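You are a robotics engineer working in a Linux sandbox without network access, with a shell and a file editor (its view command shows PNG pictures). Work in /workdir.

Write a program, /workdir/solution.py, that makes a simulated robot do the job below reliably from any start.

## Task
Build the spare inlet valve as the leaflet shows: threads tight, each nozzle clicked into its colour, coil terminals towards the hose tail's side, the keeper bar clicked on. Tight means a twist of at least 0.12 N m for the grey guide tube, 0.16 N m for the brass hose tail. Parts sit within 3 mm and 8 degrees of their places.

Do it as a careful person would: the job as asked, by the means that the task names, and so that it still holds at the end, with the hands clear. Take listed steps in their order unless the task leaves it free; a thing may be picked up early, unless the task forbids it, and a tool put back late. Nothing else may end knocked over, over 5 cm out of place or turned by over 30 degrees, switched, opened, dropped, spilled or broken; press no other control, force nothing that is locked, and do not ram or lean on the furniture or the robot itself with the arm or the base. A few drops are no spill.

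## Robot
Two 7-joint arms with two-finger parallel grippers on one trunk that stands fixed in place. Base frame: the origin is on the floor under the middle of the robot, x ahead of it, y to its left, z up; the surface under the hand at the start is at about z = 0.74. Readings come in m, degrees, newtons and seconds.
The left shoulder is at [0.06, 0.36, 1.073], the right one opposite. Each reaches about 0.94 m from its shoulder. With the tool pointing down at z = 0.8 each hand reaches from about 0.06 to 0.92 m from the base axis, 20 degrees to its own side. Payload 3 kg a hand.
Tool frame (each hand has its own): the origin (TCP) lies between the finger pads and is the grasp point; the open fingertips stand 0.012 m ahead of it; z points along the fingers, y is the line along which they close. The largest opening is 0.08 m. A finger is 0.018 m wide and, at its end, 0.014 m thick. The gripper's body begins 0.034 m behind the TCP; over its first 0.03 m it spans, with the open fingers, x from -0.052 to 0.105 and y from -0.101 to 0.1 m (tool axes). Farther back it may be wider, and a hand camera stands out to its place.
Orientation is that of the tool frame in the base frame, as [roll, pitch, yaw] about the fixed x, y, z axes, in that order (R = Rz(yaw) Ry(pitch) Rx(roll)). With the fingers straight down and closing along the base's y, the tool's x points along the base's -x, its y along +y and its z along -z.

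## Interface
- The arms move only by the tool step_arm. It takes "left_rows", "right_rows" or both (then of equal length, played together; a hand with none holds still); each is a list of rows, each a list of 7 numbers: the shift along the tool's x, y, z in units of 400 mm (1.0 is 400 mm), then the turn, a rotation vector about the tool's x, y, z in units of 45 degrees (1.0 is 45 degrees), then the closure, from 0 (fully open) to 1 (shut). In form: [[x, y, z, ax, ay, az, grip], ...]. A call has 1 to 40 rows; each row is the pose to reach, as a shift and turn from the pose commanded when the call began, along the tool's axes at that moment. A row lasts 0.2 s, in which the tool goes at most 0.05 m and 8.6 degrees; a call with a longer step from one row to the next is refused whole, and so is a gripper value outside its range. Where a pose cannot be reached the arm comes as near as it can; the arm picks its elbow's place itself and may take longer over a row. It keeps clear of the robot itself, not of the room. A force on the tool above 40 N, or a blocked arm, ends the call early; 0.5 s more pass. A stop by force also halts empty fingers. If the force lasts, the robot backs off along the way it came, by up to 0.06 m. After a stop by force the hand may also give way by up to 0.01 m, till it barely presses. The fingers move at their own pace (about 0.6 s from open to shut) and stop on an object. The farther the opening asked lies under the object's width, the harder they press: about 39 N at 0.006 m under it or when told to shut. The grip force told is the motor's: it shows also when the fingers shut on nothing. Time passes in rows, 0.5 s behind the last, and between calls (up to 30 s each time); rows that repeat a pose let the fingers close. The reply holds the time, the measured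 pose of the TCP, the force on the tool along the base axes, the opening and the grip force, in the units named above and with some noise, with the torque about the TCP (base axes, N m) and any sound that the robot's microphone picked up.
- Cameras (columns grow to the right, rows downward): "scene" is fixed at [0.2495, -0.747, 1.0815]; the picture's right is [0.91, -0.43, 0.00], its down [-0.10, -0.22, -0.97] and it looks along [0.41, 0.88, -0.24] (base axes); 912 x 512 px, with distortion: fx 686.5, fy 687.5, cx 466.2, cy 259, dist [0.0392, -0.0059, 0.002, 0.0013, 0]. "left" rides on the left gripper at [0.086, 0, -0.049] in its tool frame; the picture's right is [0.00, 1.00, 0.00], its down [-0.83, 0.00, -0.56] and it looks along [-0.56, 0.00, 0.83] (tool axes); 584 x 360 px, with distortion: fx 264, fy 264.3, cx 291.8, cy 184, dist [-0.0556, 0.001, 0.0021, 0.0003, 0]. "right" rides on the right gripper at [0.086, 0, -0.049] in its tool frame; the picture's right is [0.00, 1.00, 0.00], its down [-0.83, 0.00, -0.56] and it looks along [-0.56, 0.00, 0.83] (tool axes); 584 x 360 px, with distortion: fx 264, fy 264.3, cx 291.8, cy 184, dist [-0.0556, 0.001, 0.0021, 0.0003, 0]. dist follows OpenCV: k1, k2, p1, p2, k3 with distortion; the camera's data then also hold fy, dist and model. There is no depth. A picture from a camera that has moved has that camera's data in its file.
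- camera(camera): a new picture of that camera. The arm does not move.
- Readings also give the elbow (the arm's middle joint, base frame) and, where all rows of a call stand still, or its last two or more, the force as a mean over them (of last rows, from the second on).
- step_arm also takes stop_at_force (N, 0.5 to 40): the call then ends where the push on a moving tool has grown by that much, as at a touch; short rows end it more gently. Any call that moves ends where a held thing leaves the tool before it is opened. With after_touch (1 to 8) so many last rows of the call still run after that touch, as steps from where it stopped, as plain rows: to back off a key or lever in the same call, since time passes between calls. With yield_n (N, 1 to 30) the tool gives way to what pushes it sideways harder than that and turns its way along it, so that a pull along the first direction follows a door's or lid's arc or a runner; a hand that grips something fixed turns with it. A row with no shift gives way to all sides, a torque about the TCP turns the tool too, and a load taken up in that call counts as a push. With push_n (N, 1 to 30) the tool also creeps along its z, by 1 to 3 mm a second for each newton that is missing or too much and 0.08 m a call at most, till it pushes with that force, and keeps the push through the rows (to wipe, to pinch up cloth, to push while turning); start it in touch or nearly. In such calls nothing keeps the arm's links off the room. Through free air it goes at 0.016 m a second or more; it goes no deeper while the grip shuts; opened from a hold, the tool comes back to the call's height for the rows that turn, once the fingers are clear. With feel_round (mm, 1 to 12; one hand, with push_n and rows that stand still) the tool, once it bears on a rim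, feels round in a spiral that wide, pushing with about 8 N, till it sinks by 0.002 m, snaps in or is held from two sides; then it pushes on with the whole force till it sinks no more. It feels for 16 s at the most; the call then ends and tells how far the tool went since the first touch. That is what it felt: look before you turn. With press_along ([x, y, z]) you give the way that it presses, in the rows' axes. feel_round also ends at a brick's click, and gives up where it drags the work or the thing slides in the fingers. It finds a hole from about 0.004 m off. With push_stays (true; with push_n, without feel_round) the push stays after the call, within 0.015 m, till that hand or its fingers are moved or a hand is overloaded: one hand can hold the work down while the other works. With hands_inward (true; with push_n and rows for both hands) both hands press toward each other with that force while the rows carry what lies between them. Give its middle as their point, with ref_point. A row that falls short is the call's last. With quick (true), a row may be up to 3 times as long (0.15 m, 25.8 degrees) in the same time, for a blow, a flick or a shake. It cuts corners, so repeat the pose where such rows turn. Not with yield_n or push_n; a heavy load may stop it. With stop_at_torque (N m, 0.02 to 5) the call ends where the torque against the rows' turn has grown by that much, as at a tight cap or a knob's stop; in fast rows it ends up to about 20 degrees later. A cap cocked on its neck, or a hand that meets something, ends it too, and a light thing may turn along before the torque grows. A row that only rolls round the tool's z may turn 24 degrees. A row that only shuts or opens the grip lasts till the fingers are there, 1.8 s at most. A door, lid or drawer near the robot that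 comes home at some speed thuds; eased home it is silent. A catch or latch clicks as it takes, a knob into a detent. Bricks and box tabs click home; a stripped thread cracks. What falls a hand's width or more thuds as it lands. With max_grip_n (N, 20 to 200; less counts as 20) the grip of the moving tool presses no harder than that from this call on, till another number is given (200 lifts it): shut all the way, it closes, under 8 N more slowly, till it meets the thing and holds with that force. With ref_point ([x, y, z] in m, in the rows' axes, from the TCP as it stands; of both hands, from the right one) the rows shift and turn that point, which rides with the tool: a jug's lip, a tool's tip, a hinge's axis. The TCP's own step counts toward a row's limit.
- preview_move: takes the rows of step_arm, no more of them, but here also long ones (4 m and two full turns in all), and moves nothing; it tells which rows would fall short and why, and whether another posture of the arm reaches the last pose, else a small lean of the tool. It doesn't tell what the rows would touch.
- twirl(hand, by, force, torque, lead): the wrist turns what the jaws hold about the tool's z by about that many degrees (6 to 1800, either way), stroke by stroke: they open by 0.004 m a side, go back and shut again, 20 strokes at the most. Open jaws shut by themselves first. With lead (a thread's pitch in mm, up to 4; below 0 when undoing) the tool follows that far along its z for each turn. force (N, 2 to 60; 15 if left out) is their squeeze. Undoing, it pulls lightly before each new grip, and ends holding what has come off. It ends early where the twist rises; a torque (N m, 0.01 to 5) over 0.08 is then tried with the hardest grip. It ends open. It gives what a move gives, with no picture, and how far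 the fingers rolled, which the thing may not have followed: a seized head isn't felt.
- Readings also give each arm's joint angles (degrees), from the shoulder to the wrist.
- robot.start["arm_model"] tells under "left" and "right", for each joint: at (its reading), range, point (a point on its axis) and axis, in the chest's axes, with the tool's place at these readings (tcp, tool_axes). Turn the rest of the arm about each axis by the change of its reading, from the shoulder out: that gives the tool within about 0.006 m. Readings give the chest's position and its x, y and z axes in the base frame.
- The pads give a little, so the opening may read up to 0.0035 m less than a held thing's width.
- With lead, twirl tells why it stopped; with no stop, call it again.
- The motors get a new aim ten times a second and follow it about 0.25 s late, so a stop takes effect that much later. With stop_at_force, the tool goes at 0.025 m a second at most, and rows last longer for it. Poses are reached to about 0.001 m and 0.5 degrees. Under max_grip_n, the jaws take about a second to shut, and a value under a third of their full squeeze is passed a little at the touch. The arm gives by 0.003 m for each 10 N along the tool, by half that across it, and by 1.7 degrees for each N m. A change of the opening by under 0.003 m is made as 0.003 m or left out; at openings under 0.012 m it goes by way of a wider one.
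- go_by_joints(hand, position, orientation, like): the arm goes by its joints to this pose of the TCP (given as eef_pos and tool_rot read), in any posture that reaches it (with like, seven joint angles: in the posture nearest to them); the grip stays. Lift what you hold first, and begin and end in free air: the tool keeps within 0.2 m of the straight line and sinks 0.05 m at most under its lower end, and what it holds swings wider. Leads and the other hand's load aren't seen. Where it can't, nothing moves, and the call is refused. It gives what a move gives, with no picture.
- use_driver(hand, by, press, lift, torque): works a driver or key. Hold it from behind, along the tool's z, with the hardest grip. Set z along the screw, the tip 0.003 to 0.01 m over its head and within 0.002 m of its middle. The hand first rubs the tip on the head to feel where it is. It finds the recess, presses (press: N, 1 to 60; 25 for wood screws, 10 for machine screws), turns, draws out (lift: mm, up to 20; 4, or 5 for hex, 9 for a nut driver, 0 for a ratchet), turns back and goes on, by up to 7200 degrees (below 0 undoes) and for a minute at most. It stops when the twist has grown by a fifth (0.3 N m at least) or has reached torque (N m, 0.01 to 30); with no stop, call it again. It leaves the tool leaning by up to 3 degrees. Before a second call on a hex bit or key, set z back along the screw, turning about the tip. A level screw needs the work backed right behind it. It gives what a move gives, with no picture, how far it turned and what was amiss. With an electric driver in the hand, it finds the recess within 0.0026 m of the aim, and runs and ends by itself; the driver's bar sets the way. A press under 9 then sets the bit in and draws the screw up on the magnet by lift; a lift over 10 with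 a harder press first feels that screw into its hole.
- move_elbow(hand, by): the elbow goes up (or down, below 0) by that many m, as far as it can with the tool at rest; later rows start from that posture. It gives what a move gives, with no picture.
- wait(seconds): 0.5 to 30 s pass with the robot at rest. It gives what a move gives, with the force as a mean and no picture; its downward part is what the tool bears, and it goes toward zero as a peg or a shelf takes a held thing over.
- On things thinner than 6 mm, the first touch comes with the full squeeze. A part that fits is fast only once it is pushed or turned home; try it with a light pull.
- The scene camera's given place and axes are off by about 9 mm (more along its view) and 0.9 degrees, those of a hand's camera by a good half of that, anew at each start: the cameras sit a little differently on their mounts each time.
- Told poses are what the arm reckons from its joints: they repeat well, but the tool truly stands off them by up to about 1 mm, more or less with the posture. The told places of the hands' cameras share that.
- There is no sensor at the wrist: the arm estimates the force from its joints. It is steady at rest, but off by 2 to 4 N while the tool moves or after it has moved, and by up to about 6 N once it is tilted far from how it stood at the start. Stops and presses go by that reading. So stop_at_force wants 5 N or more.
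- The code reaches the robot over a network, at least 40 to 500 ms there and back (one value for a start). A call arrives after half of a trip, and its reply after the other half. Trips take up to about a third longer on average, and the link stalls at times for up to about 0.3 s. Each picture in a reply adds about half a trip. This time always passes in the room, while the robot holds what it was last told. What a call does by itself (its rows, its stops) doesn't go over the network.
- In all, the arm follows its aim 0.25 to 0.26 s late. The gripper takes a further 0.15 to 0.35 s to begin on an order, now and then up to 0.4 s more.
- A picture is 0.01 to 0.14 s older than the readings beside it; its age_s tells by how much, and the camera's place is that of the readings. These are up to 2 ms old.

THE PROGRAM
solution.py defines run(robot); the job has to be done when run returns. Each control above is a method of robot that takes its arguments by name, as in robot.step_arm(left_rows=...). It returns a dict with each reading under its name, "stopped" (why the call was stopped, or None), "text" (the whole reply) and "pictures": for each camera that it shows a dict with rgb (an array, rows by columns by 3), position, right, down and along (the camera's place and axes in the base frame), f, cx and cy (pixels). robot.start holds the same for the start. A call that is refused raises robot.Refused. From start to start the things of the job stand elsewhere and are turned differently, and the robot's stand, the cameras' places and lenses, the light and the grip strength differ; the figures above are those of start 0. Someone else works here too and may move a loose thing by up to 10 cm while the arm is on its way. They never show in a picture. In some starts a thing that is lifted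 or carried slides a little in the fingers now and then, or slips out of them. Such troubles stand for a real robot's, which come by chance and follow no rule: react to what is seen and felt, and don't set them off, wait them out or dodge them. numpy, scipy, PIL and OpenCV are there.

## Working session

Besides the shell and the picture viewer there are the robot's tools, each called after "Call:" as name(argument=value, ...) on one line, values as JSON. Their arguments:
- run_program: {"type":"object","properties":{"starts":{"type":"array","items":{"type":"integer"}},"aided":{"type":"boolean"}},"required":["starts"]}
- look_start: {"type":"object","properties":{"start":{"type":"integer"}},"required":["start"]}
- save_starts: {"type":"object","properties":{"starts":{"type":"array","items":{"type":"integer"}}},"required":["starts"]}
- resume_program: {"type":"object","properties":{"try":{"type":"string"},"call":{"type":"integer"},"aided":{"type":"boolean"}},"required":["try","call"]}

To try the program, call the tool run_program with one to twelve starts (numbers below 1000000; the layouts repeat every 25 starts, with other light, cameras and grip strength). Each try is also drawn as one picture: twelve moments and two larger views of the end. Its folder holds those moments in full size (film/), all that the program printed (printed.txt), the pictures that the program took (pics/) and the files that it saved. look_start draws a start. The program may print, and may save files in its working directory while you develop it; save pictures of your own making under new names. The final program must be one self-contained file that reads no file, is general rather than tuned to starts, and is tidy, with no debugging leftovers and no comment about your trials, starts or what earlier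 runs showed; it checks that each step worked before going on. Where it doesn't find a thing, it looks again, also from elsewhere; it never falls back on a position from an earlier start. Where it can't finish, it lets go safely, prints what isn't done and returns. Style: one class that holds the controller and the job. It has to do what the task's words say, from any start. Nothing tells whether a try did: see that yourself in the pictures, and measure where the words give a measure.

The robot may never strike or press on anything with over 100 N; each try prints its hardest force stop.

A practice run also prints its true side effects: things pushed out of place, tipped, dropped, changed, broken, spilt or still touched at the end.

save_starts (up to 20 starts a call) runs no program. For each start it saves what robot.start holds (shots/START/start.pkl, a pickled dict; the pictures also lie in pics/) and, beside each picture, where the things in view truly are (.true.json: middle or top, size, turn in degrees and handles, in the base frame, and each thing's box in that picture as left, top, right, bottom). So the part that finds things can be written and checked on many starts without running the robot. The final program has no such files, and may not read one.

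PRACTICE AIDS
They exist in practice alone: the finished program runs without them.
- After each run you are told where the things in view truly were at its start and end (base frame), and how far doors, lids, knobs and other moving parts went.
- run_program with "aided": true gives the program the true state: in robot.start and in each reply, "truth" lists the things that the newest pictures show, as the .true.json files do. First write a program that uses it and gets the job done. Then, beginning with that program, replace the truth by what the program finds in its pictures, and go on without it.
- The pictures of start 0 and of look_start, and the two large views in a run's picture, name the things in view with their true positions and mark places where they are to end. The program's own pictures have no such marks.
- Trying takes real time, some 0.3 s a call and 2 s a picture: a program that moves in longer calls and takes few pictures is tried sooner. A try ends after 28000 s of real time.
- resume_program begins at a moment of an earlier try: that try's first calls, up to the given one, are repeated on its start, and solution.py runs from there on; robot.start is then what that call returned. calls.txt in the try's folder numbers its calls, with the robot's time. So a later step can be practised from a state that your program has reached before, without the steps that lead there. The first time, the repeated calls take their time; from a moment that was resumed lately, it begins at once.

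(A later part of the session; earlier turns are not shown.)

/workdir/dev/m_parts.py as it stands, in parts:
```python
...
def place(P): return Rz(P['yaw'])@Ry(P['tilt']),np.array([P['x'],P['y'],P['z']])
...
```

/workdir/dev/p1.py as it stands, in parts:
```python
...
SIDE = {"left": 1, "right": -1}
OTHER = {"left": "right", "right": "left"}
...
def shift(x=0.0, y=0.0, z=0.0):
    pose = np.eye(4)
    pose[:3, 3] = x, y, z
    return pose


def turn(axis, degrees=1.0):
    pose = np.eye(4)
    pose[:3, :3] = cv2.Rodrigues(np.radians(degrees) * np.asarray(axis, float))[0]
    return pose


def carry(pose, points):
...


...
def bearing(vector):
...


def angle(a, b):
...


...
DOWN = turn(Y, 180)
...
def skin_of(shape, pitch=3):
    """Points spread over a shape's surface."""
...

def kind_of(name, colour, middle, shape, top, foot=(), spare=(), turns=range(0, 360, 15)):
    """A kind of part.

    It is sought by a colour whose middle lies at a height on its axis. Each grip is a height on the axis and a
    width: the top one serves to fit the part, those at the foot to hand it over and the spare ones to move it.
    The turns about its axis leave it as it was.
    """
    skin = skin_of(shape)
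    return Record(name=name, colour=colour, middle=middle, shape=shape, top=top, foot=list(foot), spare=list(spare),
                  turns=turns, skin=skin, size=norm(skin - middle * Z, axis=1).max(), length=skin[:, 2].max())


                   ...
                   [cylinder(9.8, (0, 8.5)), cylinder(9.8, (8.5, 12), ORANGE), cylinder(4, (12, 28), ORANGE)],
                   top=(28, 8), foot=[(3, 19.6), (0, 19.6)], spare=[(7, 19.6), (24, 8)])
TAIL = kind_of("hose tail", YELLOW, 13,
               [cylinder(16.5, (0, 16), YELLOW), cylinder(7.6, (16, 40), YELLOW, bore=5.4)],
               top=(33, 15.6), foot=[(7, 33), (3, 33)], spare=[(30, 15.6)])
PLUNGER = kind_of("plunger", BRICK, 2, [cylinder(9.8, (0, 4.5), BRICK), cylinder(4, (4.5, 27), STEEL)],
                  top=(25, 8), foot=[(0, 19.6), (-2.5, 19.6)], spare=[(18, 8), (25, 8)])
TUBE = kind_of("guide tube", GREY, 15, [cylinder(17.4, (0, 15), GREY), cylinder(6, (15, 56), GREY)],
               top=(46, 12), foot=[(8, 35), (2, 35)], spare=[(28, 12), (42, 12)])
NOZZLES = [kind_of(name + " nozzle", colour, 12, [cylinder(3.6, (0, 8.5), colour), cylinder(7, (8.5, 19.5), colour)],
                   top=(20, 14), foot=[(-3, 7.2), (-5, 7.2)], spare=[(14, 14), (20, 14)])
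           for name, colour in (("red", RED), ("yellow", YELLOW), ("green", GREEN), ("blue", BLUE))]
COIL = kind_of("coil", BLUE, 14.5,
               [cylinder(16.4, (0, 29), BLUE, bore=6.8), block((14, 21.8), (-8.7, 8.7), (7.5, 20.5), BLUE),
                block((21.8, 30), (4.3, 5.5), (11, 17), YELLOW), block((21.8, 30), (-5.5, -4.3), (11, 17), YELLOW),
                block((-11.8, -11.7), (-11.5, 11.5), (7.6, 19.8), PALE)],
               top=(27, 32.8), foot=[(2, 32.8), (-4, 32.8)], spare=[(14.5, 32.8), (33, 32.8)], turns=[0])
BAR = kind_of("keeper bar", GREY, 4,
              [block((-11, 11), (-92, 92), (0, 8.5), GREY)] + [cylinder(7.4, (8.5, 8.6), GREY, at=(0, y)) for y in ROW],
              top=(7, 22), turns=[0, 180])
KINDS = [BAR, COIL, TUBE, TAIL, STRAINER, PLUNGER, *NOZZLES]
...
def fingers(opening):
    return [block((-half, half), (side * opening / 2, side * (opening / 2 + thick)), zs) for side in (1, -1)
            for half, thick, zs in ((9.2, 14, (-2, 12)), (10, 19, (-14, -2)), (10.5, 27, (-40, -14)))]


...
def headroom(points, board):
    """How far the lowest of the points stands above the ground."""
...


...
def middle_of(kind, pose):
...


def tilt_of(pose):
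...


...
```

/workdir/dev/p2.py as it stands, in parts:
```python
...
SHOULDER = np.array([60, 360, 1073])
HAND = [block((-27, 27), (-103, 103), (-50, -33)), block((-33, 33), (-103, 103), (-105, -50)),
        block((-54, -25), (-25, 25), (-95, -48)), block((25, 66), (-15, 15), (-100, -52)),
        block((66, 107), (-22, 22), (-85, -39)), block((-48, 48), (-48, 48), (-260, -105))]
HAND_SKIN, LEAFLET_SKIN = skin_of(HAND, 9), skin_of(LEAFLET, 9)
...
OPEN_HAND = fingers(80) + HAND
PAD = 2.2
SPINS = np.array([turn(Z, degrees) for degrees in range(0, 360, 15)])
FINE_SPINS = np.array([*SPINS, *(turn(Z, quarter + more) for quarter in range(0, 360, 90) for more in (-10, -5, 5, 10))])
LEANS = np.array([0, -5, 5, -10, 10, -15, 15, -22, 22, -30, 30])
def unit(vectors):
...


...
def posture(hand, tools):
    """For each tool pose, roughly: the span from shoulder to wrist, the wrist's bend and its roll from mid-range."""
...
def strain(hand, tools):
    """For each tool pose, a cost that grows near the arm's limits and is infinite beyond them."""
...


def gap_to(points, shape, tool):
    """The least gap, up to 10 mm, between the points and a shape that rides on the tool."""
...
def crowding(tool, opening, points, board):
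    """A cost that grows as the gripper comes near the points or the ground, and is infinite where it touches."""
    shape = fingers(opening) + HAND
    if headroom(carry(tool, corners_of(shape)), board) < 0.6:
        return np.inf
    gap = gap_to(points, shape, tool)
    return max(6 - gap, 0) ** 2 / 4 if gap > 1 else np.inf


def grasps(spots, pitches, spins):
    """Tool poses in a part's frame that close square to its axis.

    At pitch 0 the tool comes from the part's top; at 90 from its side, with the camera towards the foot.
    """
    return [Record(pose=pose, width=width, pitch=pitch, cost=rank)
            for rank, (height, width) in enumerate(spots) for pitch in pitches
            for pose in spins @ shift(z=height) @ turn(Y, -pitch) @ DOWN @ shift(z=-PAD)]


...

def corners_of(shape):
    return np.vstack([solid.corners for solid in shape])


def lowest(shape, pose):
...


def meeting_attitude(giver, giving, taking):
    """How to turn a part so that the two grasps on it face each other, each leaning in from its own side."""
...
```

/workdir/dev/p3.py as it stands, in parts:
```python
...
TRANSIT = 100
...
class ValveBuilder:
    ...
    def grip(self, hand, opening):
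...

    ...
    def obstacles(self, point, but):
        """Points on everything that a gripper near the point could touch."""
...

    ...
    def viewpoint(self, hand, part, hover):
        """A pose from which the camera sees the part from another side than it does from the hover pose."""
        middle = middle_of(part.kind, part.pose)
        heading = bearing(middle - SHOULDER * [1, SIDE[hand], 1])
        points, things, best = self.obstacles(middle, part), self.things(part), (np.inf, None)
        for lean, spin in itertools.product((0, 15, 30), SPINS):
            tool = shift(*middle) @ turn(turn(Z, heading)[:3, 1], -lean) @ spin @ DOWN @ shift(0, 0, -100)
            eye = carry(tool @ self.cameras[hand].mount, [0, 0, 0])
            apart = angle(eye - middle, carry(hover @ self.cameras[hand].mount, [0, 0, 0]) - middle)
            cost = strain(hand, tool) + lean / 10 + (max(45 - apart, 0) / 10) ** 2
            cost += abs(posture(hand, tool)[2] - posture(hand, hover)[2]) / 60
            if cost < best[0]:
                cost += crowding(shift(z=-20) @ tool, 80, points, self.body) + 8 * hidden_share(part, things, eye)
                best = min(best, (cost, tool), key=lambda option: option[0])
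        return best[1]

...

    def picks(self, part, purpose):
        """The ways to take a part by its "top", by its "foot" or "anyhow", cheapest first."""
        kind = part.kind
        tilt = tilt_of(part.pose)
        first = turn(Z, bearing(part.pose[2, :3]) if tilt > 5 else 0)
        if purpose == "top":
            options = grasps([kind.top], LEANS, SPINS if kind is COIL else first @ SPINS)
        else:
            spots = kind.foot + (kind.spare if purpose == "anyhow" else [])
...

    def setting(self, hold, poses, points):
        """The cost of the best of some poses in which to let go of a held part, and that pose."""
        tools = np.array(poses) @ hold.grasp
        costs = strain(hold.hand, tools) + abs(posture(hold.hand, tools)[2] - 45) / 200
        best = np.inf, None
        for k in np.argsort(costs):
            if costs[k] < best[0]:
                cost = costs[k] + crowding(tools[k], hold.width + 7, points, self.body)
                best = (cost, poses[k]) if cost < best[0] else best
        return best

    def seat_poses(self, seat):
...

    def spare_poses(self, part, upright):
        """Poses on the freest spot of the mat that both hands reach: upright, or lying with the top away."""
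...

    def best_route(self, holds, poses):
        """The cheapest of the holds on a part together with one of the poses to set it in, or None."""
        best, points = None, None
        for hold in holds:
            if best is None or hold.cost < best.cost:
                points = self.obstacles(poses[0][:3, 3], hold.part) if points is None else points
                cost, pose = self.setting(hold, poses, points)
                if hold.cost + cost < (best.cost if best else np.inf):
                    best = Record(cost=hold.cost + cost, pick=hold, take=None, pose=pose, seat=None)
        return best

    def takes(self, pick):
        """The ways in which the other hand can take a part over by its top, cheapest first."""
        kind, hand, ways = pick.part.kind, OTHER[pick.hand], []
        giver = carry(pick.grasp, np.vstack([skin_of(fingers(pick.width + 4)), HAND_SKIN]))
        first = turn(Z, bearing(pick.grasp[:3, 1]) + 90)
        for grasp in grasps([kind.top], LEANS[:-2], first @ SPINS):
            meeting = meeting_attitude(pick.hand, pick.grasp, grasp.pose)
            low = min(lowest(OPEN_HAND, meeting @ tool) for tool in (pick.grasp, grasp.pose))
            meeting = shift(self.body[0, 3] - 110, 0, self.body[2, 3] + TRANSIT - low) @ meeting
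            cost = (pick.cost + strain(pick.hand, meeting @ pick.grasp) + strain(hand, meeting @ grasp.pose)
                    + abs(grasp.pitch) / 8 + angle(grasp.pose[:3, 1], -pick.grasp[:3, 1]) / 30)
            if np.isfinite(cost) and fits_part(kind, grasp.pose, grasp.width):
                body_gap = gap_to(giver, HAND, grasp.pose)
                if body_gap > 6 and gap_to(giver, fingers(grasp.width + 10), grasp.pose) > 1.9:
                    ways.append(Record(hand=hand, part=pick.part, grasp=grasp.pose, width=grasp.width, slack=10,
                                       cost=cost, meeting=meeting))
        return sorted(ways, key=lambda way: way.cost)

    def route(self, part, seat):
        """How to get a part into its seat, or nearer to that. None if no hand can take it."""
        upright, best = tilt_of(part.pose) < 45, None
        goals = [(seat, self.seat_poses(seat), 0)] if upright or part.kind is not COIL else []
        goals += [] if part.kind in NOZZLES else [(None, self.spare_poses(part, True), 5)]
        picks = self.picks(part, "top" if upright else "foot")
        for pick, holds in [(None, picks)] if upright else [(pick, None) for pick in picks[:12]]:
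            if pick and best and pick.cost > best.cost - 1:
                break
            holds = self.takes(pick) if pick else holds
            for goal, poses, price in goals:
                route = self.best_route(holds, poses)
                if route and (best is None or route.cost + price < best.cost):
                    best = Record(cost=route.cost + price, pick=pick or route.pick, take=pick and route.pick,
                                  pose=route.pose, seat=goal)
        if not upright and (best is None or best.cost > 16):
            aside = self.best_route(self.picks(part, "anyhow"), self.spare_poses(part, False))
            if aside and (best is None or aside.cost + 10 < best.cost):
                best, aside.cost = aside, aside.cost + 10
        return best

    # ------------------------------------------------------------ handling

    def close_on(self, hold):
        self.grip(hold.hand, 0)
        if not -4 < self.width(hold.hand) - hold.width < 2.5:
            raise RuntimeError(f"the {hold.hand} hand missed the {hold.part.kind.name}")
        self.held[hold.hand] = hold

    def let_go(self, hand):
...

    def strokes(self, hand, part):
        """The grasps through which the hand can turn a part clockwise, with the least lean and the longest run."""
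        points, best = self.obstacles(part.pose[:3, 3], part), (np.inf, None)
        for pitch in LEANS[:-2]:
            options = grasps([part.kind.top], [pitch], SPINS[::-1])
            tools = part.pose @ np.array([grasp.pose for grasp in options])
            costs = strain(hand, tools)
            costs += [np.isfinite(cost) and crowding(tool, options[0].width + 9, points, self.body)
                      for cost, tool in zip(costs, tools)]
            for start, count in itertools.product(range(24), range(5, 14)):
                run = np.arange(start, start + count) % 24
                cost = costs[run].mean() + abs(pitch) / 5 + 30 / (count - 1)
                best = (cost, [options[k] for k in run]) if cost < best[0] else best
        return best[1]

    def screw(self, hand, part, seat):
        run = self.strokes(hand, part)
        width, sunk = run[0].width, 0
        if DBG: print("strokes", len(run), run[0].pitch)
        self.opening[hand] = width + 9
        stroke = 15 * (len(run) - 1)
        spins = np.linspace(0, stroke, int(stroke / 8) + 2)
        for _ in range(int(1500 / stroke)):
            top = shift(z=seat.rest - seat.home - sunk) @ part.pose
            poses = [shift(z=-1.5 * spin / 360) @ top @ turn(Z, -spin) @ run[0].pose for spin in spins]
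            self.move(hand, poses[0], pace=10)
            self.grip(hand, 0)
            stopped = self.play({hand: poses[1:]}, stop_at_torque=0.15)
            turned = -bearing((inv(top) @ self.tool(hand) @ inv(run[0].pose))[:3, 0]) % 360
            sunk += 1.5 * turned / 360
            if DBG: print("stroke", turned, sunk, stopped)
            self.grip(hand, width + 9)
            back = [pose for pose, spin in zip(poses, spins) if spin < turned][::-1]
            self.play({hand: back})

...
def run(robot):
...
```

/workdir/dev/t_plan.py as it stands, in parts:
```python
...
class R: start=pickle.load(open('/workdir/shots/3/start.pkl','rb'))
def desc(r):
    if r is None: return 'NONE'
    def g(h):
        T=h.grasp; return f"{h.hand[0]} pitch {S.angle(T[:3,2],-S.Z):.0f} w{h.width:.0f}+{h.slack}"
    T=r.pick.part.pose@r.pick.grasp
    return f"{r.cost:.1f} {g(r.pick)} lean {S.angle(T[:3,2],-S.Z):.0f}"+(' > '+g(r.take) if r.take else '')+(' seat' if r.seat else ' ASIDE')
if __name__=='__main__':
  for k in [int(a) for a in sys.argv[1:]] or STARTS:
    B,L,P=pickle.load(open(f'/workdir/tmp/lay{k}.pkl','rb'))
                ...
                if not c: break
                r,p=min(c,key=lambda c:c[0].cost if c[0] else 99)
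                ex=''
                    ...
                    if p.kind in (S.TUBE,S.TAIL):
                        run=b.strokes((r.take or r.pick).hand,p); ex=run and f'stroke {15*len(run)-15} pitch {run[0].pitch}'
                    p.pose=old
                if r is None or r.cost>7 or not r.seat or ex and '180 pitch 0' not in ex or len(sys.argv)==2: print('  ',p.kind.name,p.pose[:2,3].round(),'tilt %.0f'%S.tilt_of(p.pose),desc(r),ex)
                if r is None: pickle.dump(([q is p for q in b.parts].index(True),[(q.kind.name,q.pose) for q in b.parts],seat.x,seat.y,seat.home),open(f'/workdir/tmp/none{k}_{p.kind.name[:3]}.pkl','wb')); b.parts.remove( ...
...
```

Call:
run_program(starts=[2], aided=true)

```text
start 2: the program ran to its end; ended at 64 s after 45 calls; force stops 0; side effects: none; picture: runs/010_start2/film.png
truly, at the start (base frame, m): diaphragm plunger middle [0.789, -0.084, 0.747], turned 134.0 degrees; blue solenoid coil middle [0.505, -0.223, 0.766], turned -55.0 degrees; diaphragm plunger middle [0.494, 0.13, 0.764], turned 148.0 degrees; blue solenoid coil middle [0.602, -0.232, 0.766], turned 6.0 degrees; diaphragm plunger middle [0.507, -0.113, 0.764], turned -85.0 degrees; blue solenoid coil middle [0.686, -0.187, 0.766], turned -123.0 degrees; diaphragm plunger middle [0.683, 0.257, 0.764], turned 70.0 degrees; blue solenoid coil middle [0.462, -0.052, 0.754], turned 92.0 degrees; orange inlet strainer middle [0.498, 0.017, 0.765], turned -114.0 degrees; grey guide tube middle [0.763, 0.08, 0.757], turned 50.0 degrees; red flow nozzle middle [0.775, -0.302, 0.747], turned -6.0 degrees; grey guide tube middle [0.598, 0.195, 0.779], turned -90.0 degrees; yellow flow nozzle middle [0.634, -0.366, 0.747], turned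 -62.0 degrees; grey guide tube middle [0.658, 0.195, 0.779], turned -90.0 degrees; green flow nozzle middle [0.678, -0.348, 0.758], turned 87.0 degrees; grey guide tube middle [0.806, 0.231, 0.753], turned 100.0 degrees
truly, at the end (base frame, m): diaphragm plunger middle [0.789, -0.084, 0.747], turned 134.0 degrees; blue solenoid coil middle [0.505, -0.223, 0.766], turned -55.0 degrees; diaphragm plunger middle [0.494, 0.13, 0.764], turned 148.0 degrees; blue solenoid coil middle [0.602, -0.232, 0.766], turned 6.0 degrees; diaphragm plunger middle [0.507, -0.113, 0.764], turned -85.0 degrees; blue solenoid coil middle [0.686, -0.187, 0.766], turned -124.0 degrees; diaphragm plunger middle [0.683, 0.257, 0.764], turned 70.0 degrees; blue solenoid coil middle [0.462, -0.052, 0.754], turned 92.0 degrees; orange inlet strainer middle [0.498, 0.017, 0.765], turned -114.0 degrees; grey guide tube middle [0.763, 0.08, 0.757], turned 50.0 degrees; red flow nozzle middle [0.775, -0.302, 0.747], turned -6.0 degrees; grey guide tube middle [0.598, 0.195, 0.779], turned -90.0 degrees; yellow flow nozzle middle [0.634, -0.366, 0.747], turned -62.0 degrees; grey guide tube middle [0.658, 0.194, 0.779], turned -90.0 degrees; green flow nozzle middle [0.678, -0.348, 0.758], turned 87.0 degrees; grey guide tube middle [0.806, 0.231, 0.753], turned 100.0 degrees
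touch ([0.6, 0.1199, 0.7724], [-1.3, 0.4, 1.9], 0.0) [179.6, 0.4, 179.9]
touch ([0.6006, 0.36, 0.7524], [0.0, 0.5, 0.6], 0.0) [-179.9, -0.1, 180.0]
touch ([0.5999, 0.3601, 0.7547], [-2.7, -0.8, 1.5], 0.024) [180.0, 20.1, -179.9]
touch ([0.5999, 0.3597, 0.7607], [0.2, 0.4, 0.5], 0.024) [159.9, 0.1, -180.0]
dz 13 ([0.6583, 0.1948, 0.8201], [-0.9, 0.8, 0.6], 0.0)
dz 12 ([0.6579, 0.1947, 0.8192], [-1.6, 0.6, 0.4], 0.0)
dz 11 ([0.6583, 0.1948, 0.8192], [-2.0, -0.3, 3.3], 0.0)
dz 10 ([0.6581, 0.1955, 0.8162], [-1.4, 0.4, 0.4], 0.0113)
dz 9 ([0.6581, 0.1952, 0.8162], [-1.2, 0.6, 0.8], 0.0113)
dz 8 ([0.6581, 0.1951, 0.8147], [-1.1, 0.7, 1.3], 0.0113)
['stopped', 'text', 'taken', 'truth', 'pictures'] taken
```

```bash
cd /workdir/dev
python - <<'E'
import re
s=open('p1.py').read()
s=s.replace('''top, foot=(), spare=(), turns=range(0, 360, 15)):
    """A kind of part.

    It is sought by a colour whose middle lies at a height on its axis. Each grip is a height on the axis and a
    width: the top one serves to fit the part, those at the foot to hand it over and the spare ones to move it.
    The turns about its axis leave it as it was.
    """
    skin = skin_of(shape)
    return Record(name=name, colour=colour, middle=middle, shape=shape, top=top, foot=list(foot), spare=list(spare),
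                  turns=turns, skin=skin, size''','''top, foot=(), turns=range(0, 360, 15)):
    """A kind of part.

    It is sought by a colour whose middle lies at a height on its axis. It is gripped at the top height to be
    fitted, and at one of the foot heights to be handed over. The turns about its axis leave it as it was.
    """
    skin = skin_of(shape, 2)
    return Record(name=name, colour=colour, middle=middle, shape=shape, top=top, foot=foot, turns=turns,
                  skin=skin, size''')
s=s.replace("top=(28, 8), foot=[(3, 19.6), (0, 19.6)], spare=[(7, 19.6), (24, 8)]","top=28, foot=(3, 0)")
s=s.replace("top=(33, 15.6), foot=[(7, 33), (3, 33)], spare=[(30, 15.6)]","top=33, foot=(7, 3)")
s=s.replace("top=(25, 8), foot=[(0, 19.6), (-2.5, 19.6)], spare=[(18, 8), (25, 8)]","top=25, foot=(0, -2.5, 2.5)")
s=s.replace("top=(46, 12), foot=[(8, 35), (2, 35)], spare=[(28, 12), (42, 12)]","top=47, foot=(7, 2, -2, 14)")
s=s.replace("top=(20, 14), foot=[(-3, 7.2), (-5, 7.2)], spare=[(14, 14), (20, 14)]","top=20, foot=(-3, -5)")
s=s.replace("top=(27, 32.8), foot=[(2, 32.8), (-4, 32.8)], spare=[(14.5, 32.8), (33, 32.8)]","top=28, foot=(2, -4)")
s=s.replace("top=(7, 22)","top=9")
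s=s.replace("((9.2, 14, (-2, 12))","((9.2, 14, (-2, 12.2))")
open('p1.py','w').write(s)

s=open('p2.py').read()
old=s[s.index('def grasps('):s.index('def corners_of')]
new='''def grasps(heights, pitches, spins):
    """Tool poses in a part's frame that close square to its axis, each with a cost.

    At pitch 0 the tool comes from the part's top; at 90 from its side, with the camera towards the foot.
    """
    poses = [spins @ shift(z=height) @ turn(Y, -pitch) @ DOWN @ shift(z=-PAD)
             for height in heights for pitch in pitches]
    return np.concatenate(poses), np.repeat(np.arange(len(heights)), len(pitches) * len(spins)) * 1.0


def leaning(hand, point, degrees):
    """The turn that leans an upright tool at the point back towards its shoulder."""
    return turn(unit(np.cross(point - SHOULDER * [1, SIDE[hand], 1], Z)), degrees)


def rough_grasps(hand, part):
    """Tool poses in a part's frame that close on it any way round, each with a cost."""
    poses, costs = [], []
    for share, lean, aside in itertools.product((0.5, 0.25, 0.75, 0, 1), (0, 8, 15, 22, 30), (0, -4, 4, -8, 8)):
        spot = carry(part.pose, share * part.kind.length * Z)
        tools = inv(part.pose) @ shift(*spot) @ leaning(hand, spot, lean) @ SPINS @ DOWN @ shift(aside, 0, -PAD)
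        askew = np.degrees(np.arcsin(np.minimum(abs(tools[:, 2, 1]), 1)))
        poses.append(tools)
        costs.append(np.minimum(askew, 95 - askew) / 6 + abs(aside) / 4 + abs(share - 0.5) * 4)
    return np.concatenate(poses), np.concatenate(costs)


def bite(kind, grasp):
    """The width of the part between the pads, the middle of that width and the length on which both pads bear."""
    local = carry(inv(grasp), kind.skin)
    local = local[(abs(local[:, 0]) < 9) & (local[:, 2] > -6) & (local[:, 2] < 12)]
    if not len(local):
        return 0, 0, 0
    ys = local[:, 1]
    bearing_on = [local[(edge < 0.6) & (local[:, 2] < 9.6), ::2] for edge in (ys - ys.min(), ys.max() - ys)]
    return np.ptp(ys), (ys.min() + ys.max()) / 2, min(norm(np.ptp(spots, axis=0)) if len(spots) else 0
                                                      for spots in bearing_on)


def fits_part(kind, grasp, width):
    """Whether the gripper touches nothing of the part but its grip."""
    return gap_to(kind.skin, fingers(width + 4) + HAND, grasp) > 1.1


'''
s=s.replace(old,new)
s=s.replace("for quarter in range(0, 360, 90) for more","for quarter in (0, 180) for more").replace("quarter","half")
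s=s.replace("board) < 0.6:","board) < 0.4:")
open('p2.py','w').write(s)

s=open('p3.py').read()
old=s[s.index("    def picks("):s.index("    def setting")]
new='''    def try_grasp(self, hand, part, grasp, points, rough):
        """A hold on a part near the grasp, with the best opening and clear of the ground, or None."""
        width, middle, _ = bite(part.kind, grasp)
        if not 0 < width < 62 or abs(middle) > 0.6 and not rough:
            return None
        best = Record(cost=np.inf)
        for slack, drag, price in [(10, 0, 0), (5, 0, 2)] + [(26, 8, 1), (26, -8, 1)] * (part.kind is BAR):
            tool = part.pose @ grasp @ shift(y=middle + drag)
            short = max(0.6 - headroom(carry(tool, corners_of(fingers(width + slack))), self.body), 0) / -tool[2, 2]
            if short < 9 and price < best.cost:
                cost = price + (short / 4) ** 2 + crowding(tool @ shift(z=-short), width + slack, points, self.body)
                if cost < best.cost:
                    best = Record(hand=hand, part=part, grasp=grasp @ shift(0, middle, -short), width=width,
                                  slack=slack, drag=drag, rough=rough, cost=cost)
        if np.isfinite(best.cost):
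            final, _, length = bite(part.kind, best.grasp)
            if final > width - 0.7 and length > 1.5 and fits_part(part.kind, best.grasp, width):
                best.cost += max(5 - length, 0) / 2
                return best
        return None

    def picks(self, part, rough=False):
        """The holds on a loose part, cheapest first: by its top if it stands, else by its foot, or any rough one."""
        kind, tilt, middle = part.kind, tilt_of(part.pose), middle_of(part.kind, part.pose)
        first = turn(Z, bearing(part.pose[2, :3]) if tilt > 5 and (tilt > 45 or kind is not COIL) else 0)
        points, holds = self.obstacles(middle, part), []
        for hand in SIDE:
            if rough:
                poses, costs = rough_grasps(hand, part)
            elif tilt < 45:
                poses, costs = grasps([kind.top], LEANS, first @ SPINS)
                costs += slant(poses) / 8
            else:
                poses, costs = grasps(kind.foot, LEANS + tilt, first @ FINE_SPINS)
            tools = part.pose @ poses
            costs += np.where(slant(tools) < 38, slant(tools) / 12, np.inf) + 6 * abs(tools[:, 2, 1])
            costs += strain(hand, tools) + abs(posture(hand, tools)[2] - posture(hand, self.aim[hand])[2]) / 100
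            costs += norm(self.aim[hand][:3, 3] - middle) / 250
            least = np.inf
            for k in np.argsort(costs):
                if costs[k] >= least + (10 if tilt < 45 and not rough else 1.5):
                    break
                if hold := self.try_grasp(hand, part, poses[k], points, rough):
                    hold.cost += costs[k]
                    least = min(least, hold.cost)
                    holds.append(hold)
        return sorted(holds, key=lambda hold: hold.cost)

'''
s=s.replace(old,new)
old=s[s.index("    def takes("):s.index("    # ------------------------------------------------------------ handling")]
new='''    def takes(self, pick):
        """The holds by which the other hand can take a part over by its top, cheapest first."""
        kind, hand, holds = pick.part.kind, OTHER[pick.hand], []
        giver = carry(pick.grasp, np.vstack([skin_of(fingers(pick.width + 4)), HAND_SKIN]))
        first = turn(Z, bearing(pick.grasp[:3, 1]) + 90)
        for grasp in grasps([kind.top], LEANS[:-2], first @ SPINS[np.r_[-6:7]])[0]:
            width, middle, _ = bite(kind, grasp)
            if (abs(middle) < 0.6 and gap_to(giver, HAND, grasp) > 6 and fits_part(kind, grasp, width)
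                    and gap_to(giver, fingers(width + 10), grasp) > 1.9):
                meeting = meeting_attitude(pick.hand, pick.grasp, grasp)
                low = min(lowest(OPEN_HAND, meeting @ tool) for tool in (pick.grasp, grasp))
                meeting = shift(self.body[0, 3] - 110, 0, self.body[2, 3] + TRANSIT - low) @ meeting
                cost = (pick.cost + strain(pick.hand, meeting @ pick.grasp) + strain(hand, meeting @ grasp)
                        + slant(grasp) / 8 + angle(grasp[:3, 1], -pick.grasp[:3, 1]) / 30)
                holds.append(Record(hand=hand, part=pick.part, grasp=grasp, width=width, slack=10, drag=0,
                                    rough=False, cost=cost, giver=pick, meeting=meeting))
        return sorted(holds, key=lambda hold: hold.cost)

    def route(self, part, seat):
        """The best hold on a part with the pose to bring it to: its seat, or else a better place. Or None."""
        upright = tilt_of(part.pose) < 45
        holds = self.picks(part)
        if not upright:
            holds = sorted((hold for pick in holds[:4] for hold in self.takes(pick)), key=lambda hold: hold.cost)
        routes = []
        if seat and (upright or part.kind is not COIL):
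            routes.append(self.best_route(holds, self.seat_poses(seat), 0, seat))
        if part.kind not in NOZZLES and part.kind is not BAR:
            routes.append(self.best_route(holds, self.spare_poses(part, True), 6))
        if min((route.cost for route in routes), default=np.inf) > 16:
            routes.append(self.best_route(self.picks(part, rough=True), self.spare_poses(part, upright), 12))
        return min(routes, key=lambda route: route.cost)

'''
s=s.replace(old,new)
old=s[s.index("    def best_route("):s.index("    def takes(")]
new='''    def best_route(self, holds, poses, price, seat=None):
        """The cheapest of some holds on a part, together with one of the poses to set it in."""
        best = Record(cost=np.inf)
        points = self.obstacles(poses[0][:3, 3], holds[0].part) if holds else None
        for hold in holds:
            if price + hold.cost < best.cost:
                cost, pose = self.setting(hold, poses, points)
                if price + hold.cost + cost < best.cost:
                    best = Record(cost=price + hold.cost + cost, hold=hold, pose=pose, seat=seat)
        return best

'''
s=s.replace(old,new)
s=s.replace("slack=slack, drag=drag, rough=rough, cost=cost)","slack=slack, drag=drag, rough=rough, cost=cost, giver=None)")
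old=s[s.index("    def strokes("):s.index("    def screw(")]
new='''    def strokes(self, hand, part):
        """The first grasp and the angle of the best strokes by which the hand can turn a part clockwise."""
        points, best = self.obstacles(part.pose[:3, 3], part), Record(cost=np.inf)
        for pitch in LEANS[:-2]:
            poses, costs = grasps([part.kind.top], [pitch], SPINS[::-1])
            width = bite(part.kind, poses[0])[0]
            costs += strain(hand, part.pose @ poses)
            costs += [np.isfinite(cost) and crowding(part.pose @ pose, width + 9, points, self.body)
                      for cost, pose in zip(costs, poses)]
            for start, count in itertools.product(range(24), range(4, 13)):
                cost = costs[np.arange(start, start + count + 1) % 24].mean() + abs(pitch) / 5 + 30 / count
                if cost < best.cost:
                    best = Record(cost=cost, hand=hand, grasp=poses[start], width=width, angle=15 * count)
        return best

'''
s=s.replace(old,new)
s=s.replace("turn(turn(Z, heading)[:3, 1], -lean)","leaning(hand, middle, lean)").replace("        heading = bearing(middle - SHOULDER * [1, SIDE[hand], 1])\n","")
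open('p3.py','w').write(s)
s=open('p2.py').read()
s=s.replace("def corners_of(",'''def slant(tools):
    """The angle between each tool's axis and straight down."""
    return np.degrees(np.arccos(np.clip(-tools[..., 2, 2], -1, 1)))


def corners_of(''')
open('p2.py','w').write(s)

s=open('t_plan.py').read()
old=s[s.index("def desc"):s.index("if __name__")]
new='''def desc(r):
    if np.isinf(r.cost): return 'NONE'
    def g(h):
        T=h.grasp; return f"{h.hand[0]} pitch {S.slant(T):.0f} w{h.width:.0f}+{h.slack}"+(' rough %.0f'%S.angle(T[:3,1],S.Z))*h.rough
    pk=r.hold.giver or r.hold
    T=pk.part.pose@pk.grasp
    return f"{r.cost:.1f} {g(pk)} lean {S.slant(T):.0f}"+(' > '+g(r.hold) if r.hold.giver else '')+(' seat' if r.seat else ' ASIDE')
'''
s=s.replace(old,new)
s=s.replace("key=lambda c:c[0].cost if c[0] else 99)","key=lambda c:c[0].cost); d=desc(r); r=r if np.isfinite(r.cost) else None").replace("desc(r),ex","d,ex")
s=s.replace("run=b.strokes((r.take or r.pick).hand,p); ex=run and f'stroke {15*len(run)-15} pitch {run[0].pitch}'","run=min((b.strokes(h,p) for h in S.SIDE),key=lambda r:r.cost); ex=f'stroke {run.angle} pitch {S.slant(run.grasp):.0f}'")
s=s.replace("r.cost>7","r.cost>8")
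open('t_plan.py','w').write(s)
E
rm ../tmp/none*; export OMP_NUM_THREADS=1; (python t_plan.py 0 1 27 3 4 5 > /tmp/o1 & python t_plan.py 6 7 8 9 10 11 > /tmp/o2; wait); cat /tmp/o1 /tmp/o2
```

```text
layout 0 [707.9  59.8]
   red nozzle [ 528. -159.] tilt 90 10.4 r pitch 90 w7+10 lean 0 > l pitch 0 w14+10 seat 
   blue nozzle [ 615. -226.] tilt 90 21.7 r pitch 90 w20+10 rough 5 lean 0 ASIDE 
  time 24
layout 1 [758.6 -39.7]
   hose tail [668. 244.] tilt 0 7.4 l pitch 0 w15+10 lean 0 ASIDE 
   hose tail [623. 109.] tilt 0 4.2 r pitch 10 w15+10 lean 10 seat stroke 135 pitch 15
   yellow nozzle [ 583. -324.] tilt 90 23.7 r pitch 90 w20+10 rough 171 lean 0 ASIDE 
   blue nozzle [ 693. -368.] tilt 90 18.7 r pitch 90 w20+10 rough 177 lean 0 ASIDE 
   coil [ 599. -272.] tilt 90 9.7 r pitch 75 w33+10 lean 15 > l pitch 0 w33+10 ASIDE 
  time 21
layout 27 [657.8 -40. ]
   guide tube [785.  63.] tilt 90 17.6 l pitch 90 w57+10 rough 5 lean 0 ASIDE 
   coil [476. -58.] tilt 91 14.8 r pitch 96 w33+10 lean 5 > l pitch 0 w33+10 ASIDE 
  time 27
layout 3 [657.5 110.7]
   guide tube [779. 367.] tilt 90 8.0 l pitch 90 w35+10 lean 0 > r pitch 0 w12+10 seat stroke 180 pitch 0
   red nozzle [ 629. -177.] tilt 90 19.2 r pitch 90 w15+10 rough 76 lean 0 ASIDE 
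   green nozzle [ 668. -208.] tilt 90 18.0 r pitch 90 w15+10 rough 86 lean 0 ASIDE 
   coil [481. -23.] tilt 22 8.3 l pitch 0 w33+10 lean 22 seat 
  time 22
layout 4 [657.9 -39.7]
   green nozzle [ 571. -363.] tilt 90 19.7 r pitch 90 w20+10 rough 173 lean 0 ASIDE 
   blue nozzle [ 631. -355.] tilt 90 22.8 r pitch 90 w16+10 rough 73 lean 0 ASIDE 
   coil [ 760. -270.] tilt 0 8.6 r pitch 5 w33+10 lean 5 seat 
  time 19
layout 5 [758.4  10.1]
   hose tail [668. 341.] tilt 0 5.6 l pitch 15 w15+10 lean 15 seat stroke 105 pitch 15
   guide tube [890.  59.] tilt 91 NONE 
   red nozzle [ 616. -278.] tilt 90 15.4 r pitch 80 w7+10 lean 11 > l pitch 5 w14+10 seat 
   green nozzle [ 799. -287.] tilt 90 17.9 r pitch 90 w20+10 rough 178 lean 0 ASIDE 
  time 17
layout 6 [708.2  59.3]
   green nozzle [ 613. -246.] tilt 90 9.8 r pitch 80 w7+10 lean 11 > l pitch 5 w14+10 seat 
   blue nozzle [ 752. -228.] tilt 90 18.7 r pitch 90 w20+10 rough 177 lean 0 ASIDE 
   coil [819. -30.] tilt 27 21.1 r pitch 48 w49+10 rough 97 lean 22 ASIDE 
  time 27
layout 7 [707.5  60.2]
   plunger [830.  35.] tilt 107 NONE 
   yellow nozzle [ 576. -233.] tilt 90 27.8 r pitch 90 w21+5 rough 9 lean 0 ASIDE 
   green nozzle [ 586. -267.] tilt 90 17.1 r pitch 90 w15+10 rough 96 lean 0 ASIDE 
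   coil [538.  63.] tilt 29 8.3 r pitch 0 w33+10 lean 29 seat 
  time 29
layout 8 [657.6 109.5]
   guide tube [782. 436.] tilt 107 10.6 l pitch 92 w35+10 lean 18 > r pitch 0 w12+10 seat stroke 180 pitch 0
   yellow nozzle [ 548. -177.] tilt 90 21.8 r pitch 90 w22+10 rough 160 lean 0 ASIDE 
   coil [ 452. -152.] tilt 90 10.0 r pitch 85 w33+10 lean 5 > l pitch 0 w33+10 ASIDE 
  time 24
layout 9 [708.  -40.3]
   blue nozzle [ 683. -325.] tilt 90 21.1 r pitch 90 w21+10 rough 170 lean 0 ASIDE 
   coil [ 534. -174.] tilt 24 9.3 r pitch 15 w33+10 lean 17 seat 
  time 18
layout 10 [659.1 109.9]
   guide tube [807. 258.] tilt 104 15.6 l pitch 74 w35+10 lean 33 > r pitch 0 w12+10 seat stroke 180 pitch 0
   coil [447. 107.] tilt 89 10.5 r pitch 89 w33+10 lean 0 > l pitch 0 w33+10 ASIDE 
  time 21
layout 11 [757.8  10.4]
   strainer [710. 240.] tilt 0 7.5 l pitch 0 w8+10 lean 0 ASIDE 
   strainer [ 623. -130.] tilt 0 7.1 r pitch 0 w8+10 lean 0 ASIDE 
   strainer [ 623. -130.] tilt 0 7.1 r pitch 0 w8+10 lean 0 ASIDE 
   hose tail [603. 312.] tilt 0 5.5 l pitch 15 w15+10 lean 15 seat stroke 105 pitch 15
   guide tube [894. 271.] tilt 92 22.8 l pitch 74 w38+10 rough 63 lean 22 ASIDE 
   red nozzle [ 884. -249.] tilt 90 31.5 r pitch 78 w14+5 rough 104 lean 15 ASIDE 
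   yellow nozzle [ 781. -302.] tilt 90 16.7 r pitch 90 w15+10 rough 86 lean 0 ASIDE 
   green nozzle [ 696. -291.] tilt 90 10.5 r pitch 95 w7+10 lean 5 > l pitch 0 w14+10 seat 
   blue nozzle [ 599. -269.] tilt 90 9.0 r pitch 80 w7+10 lean 11 > l pitch 5 w14+10 seat 
   coil [599. -40.] tilt 0 8.2 r pitch 0 w33+10 lean 0 seat 
   coil [ 861. -163.] tilt 0 9.4 r pitch 15 w33+10 lean 15 seat 
  time 18
```

```bash
cd /workdir; ls dev; wc -l dev/p1.py dev/p2.py dev/p3.py
```

```text
__pycache__
ba.py
base.py
build.py
cal2.pkl
cal2b.pkl
cal2c.pkl
cals.pkl
data.py
m_body.py
m_dots.py
m_fing.py
m_parts.py
m_parts2.py
meas.py
p1.py
p2.py
p3.py
sol.py
t_all.py
t_cal.py
t_col.py
t_det.py
t_dim.py
t_leaf.py
t_leaf2.py
t_one.py
t_plan.py
t_post.py
t_show.py
t_why.py
view.py
  707 dev/p1.py
  149 dev/p2.py
  485 dev/p3.py
 1341 total
```

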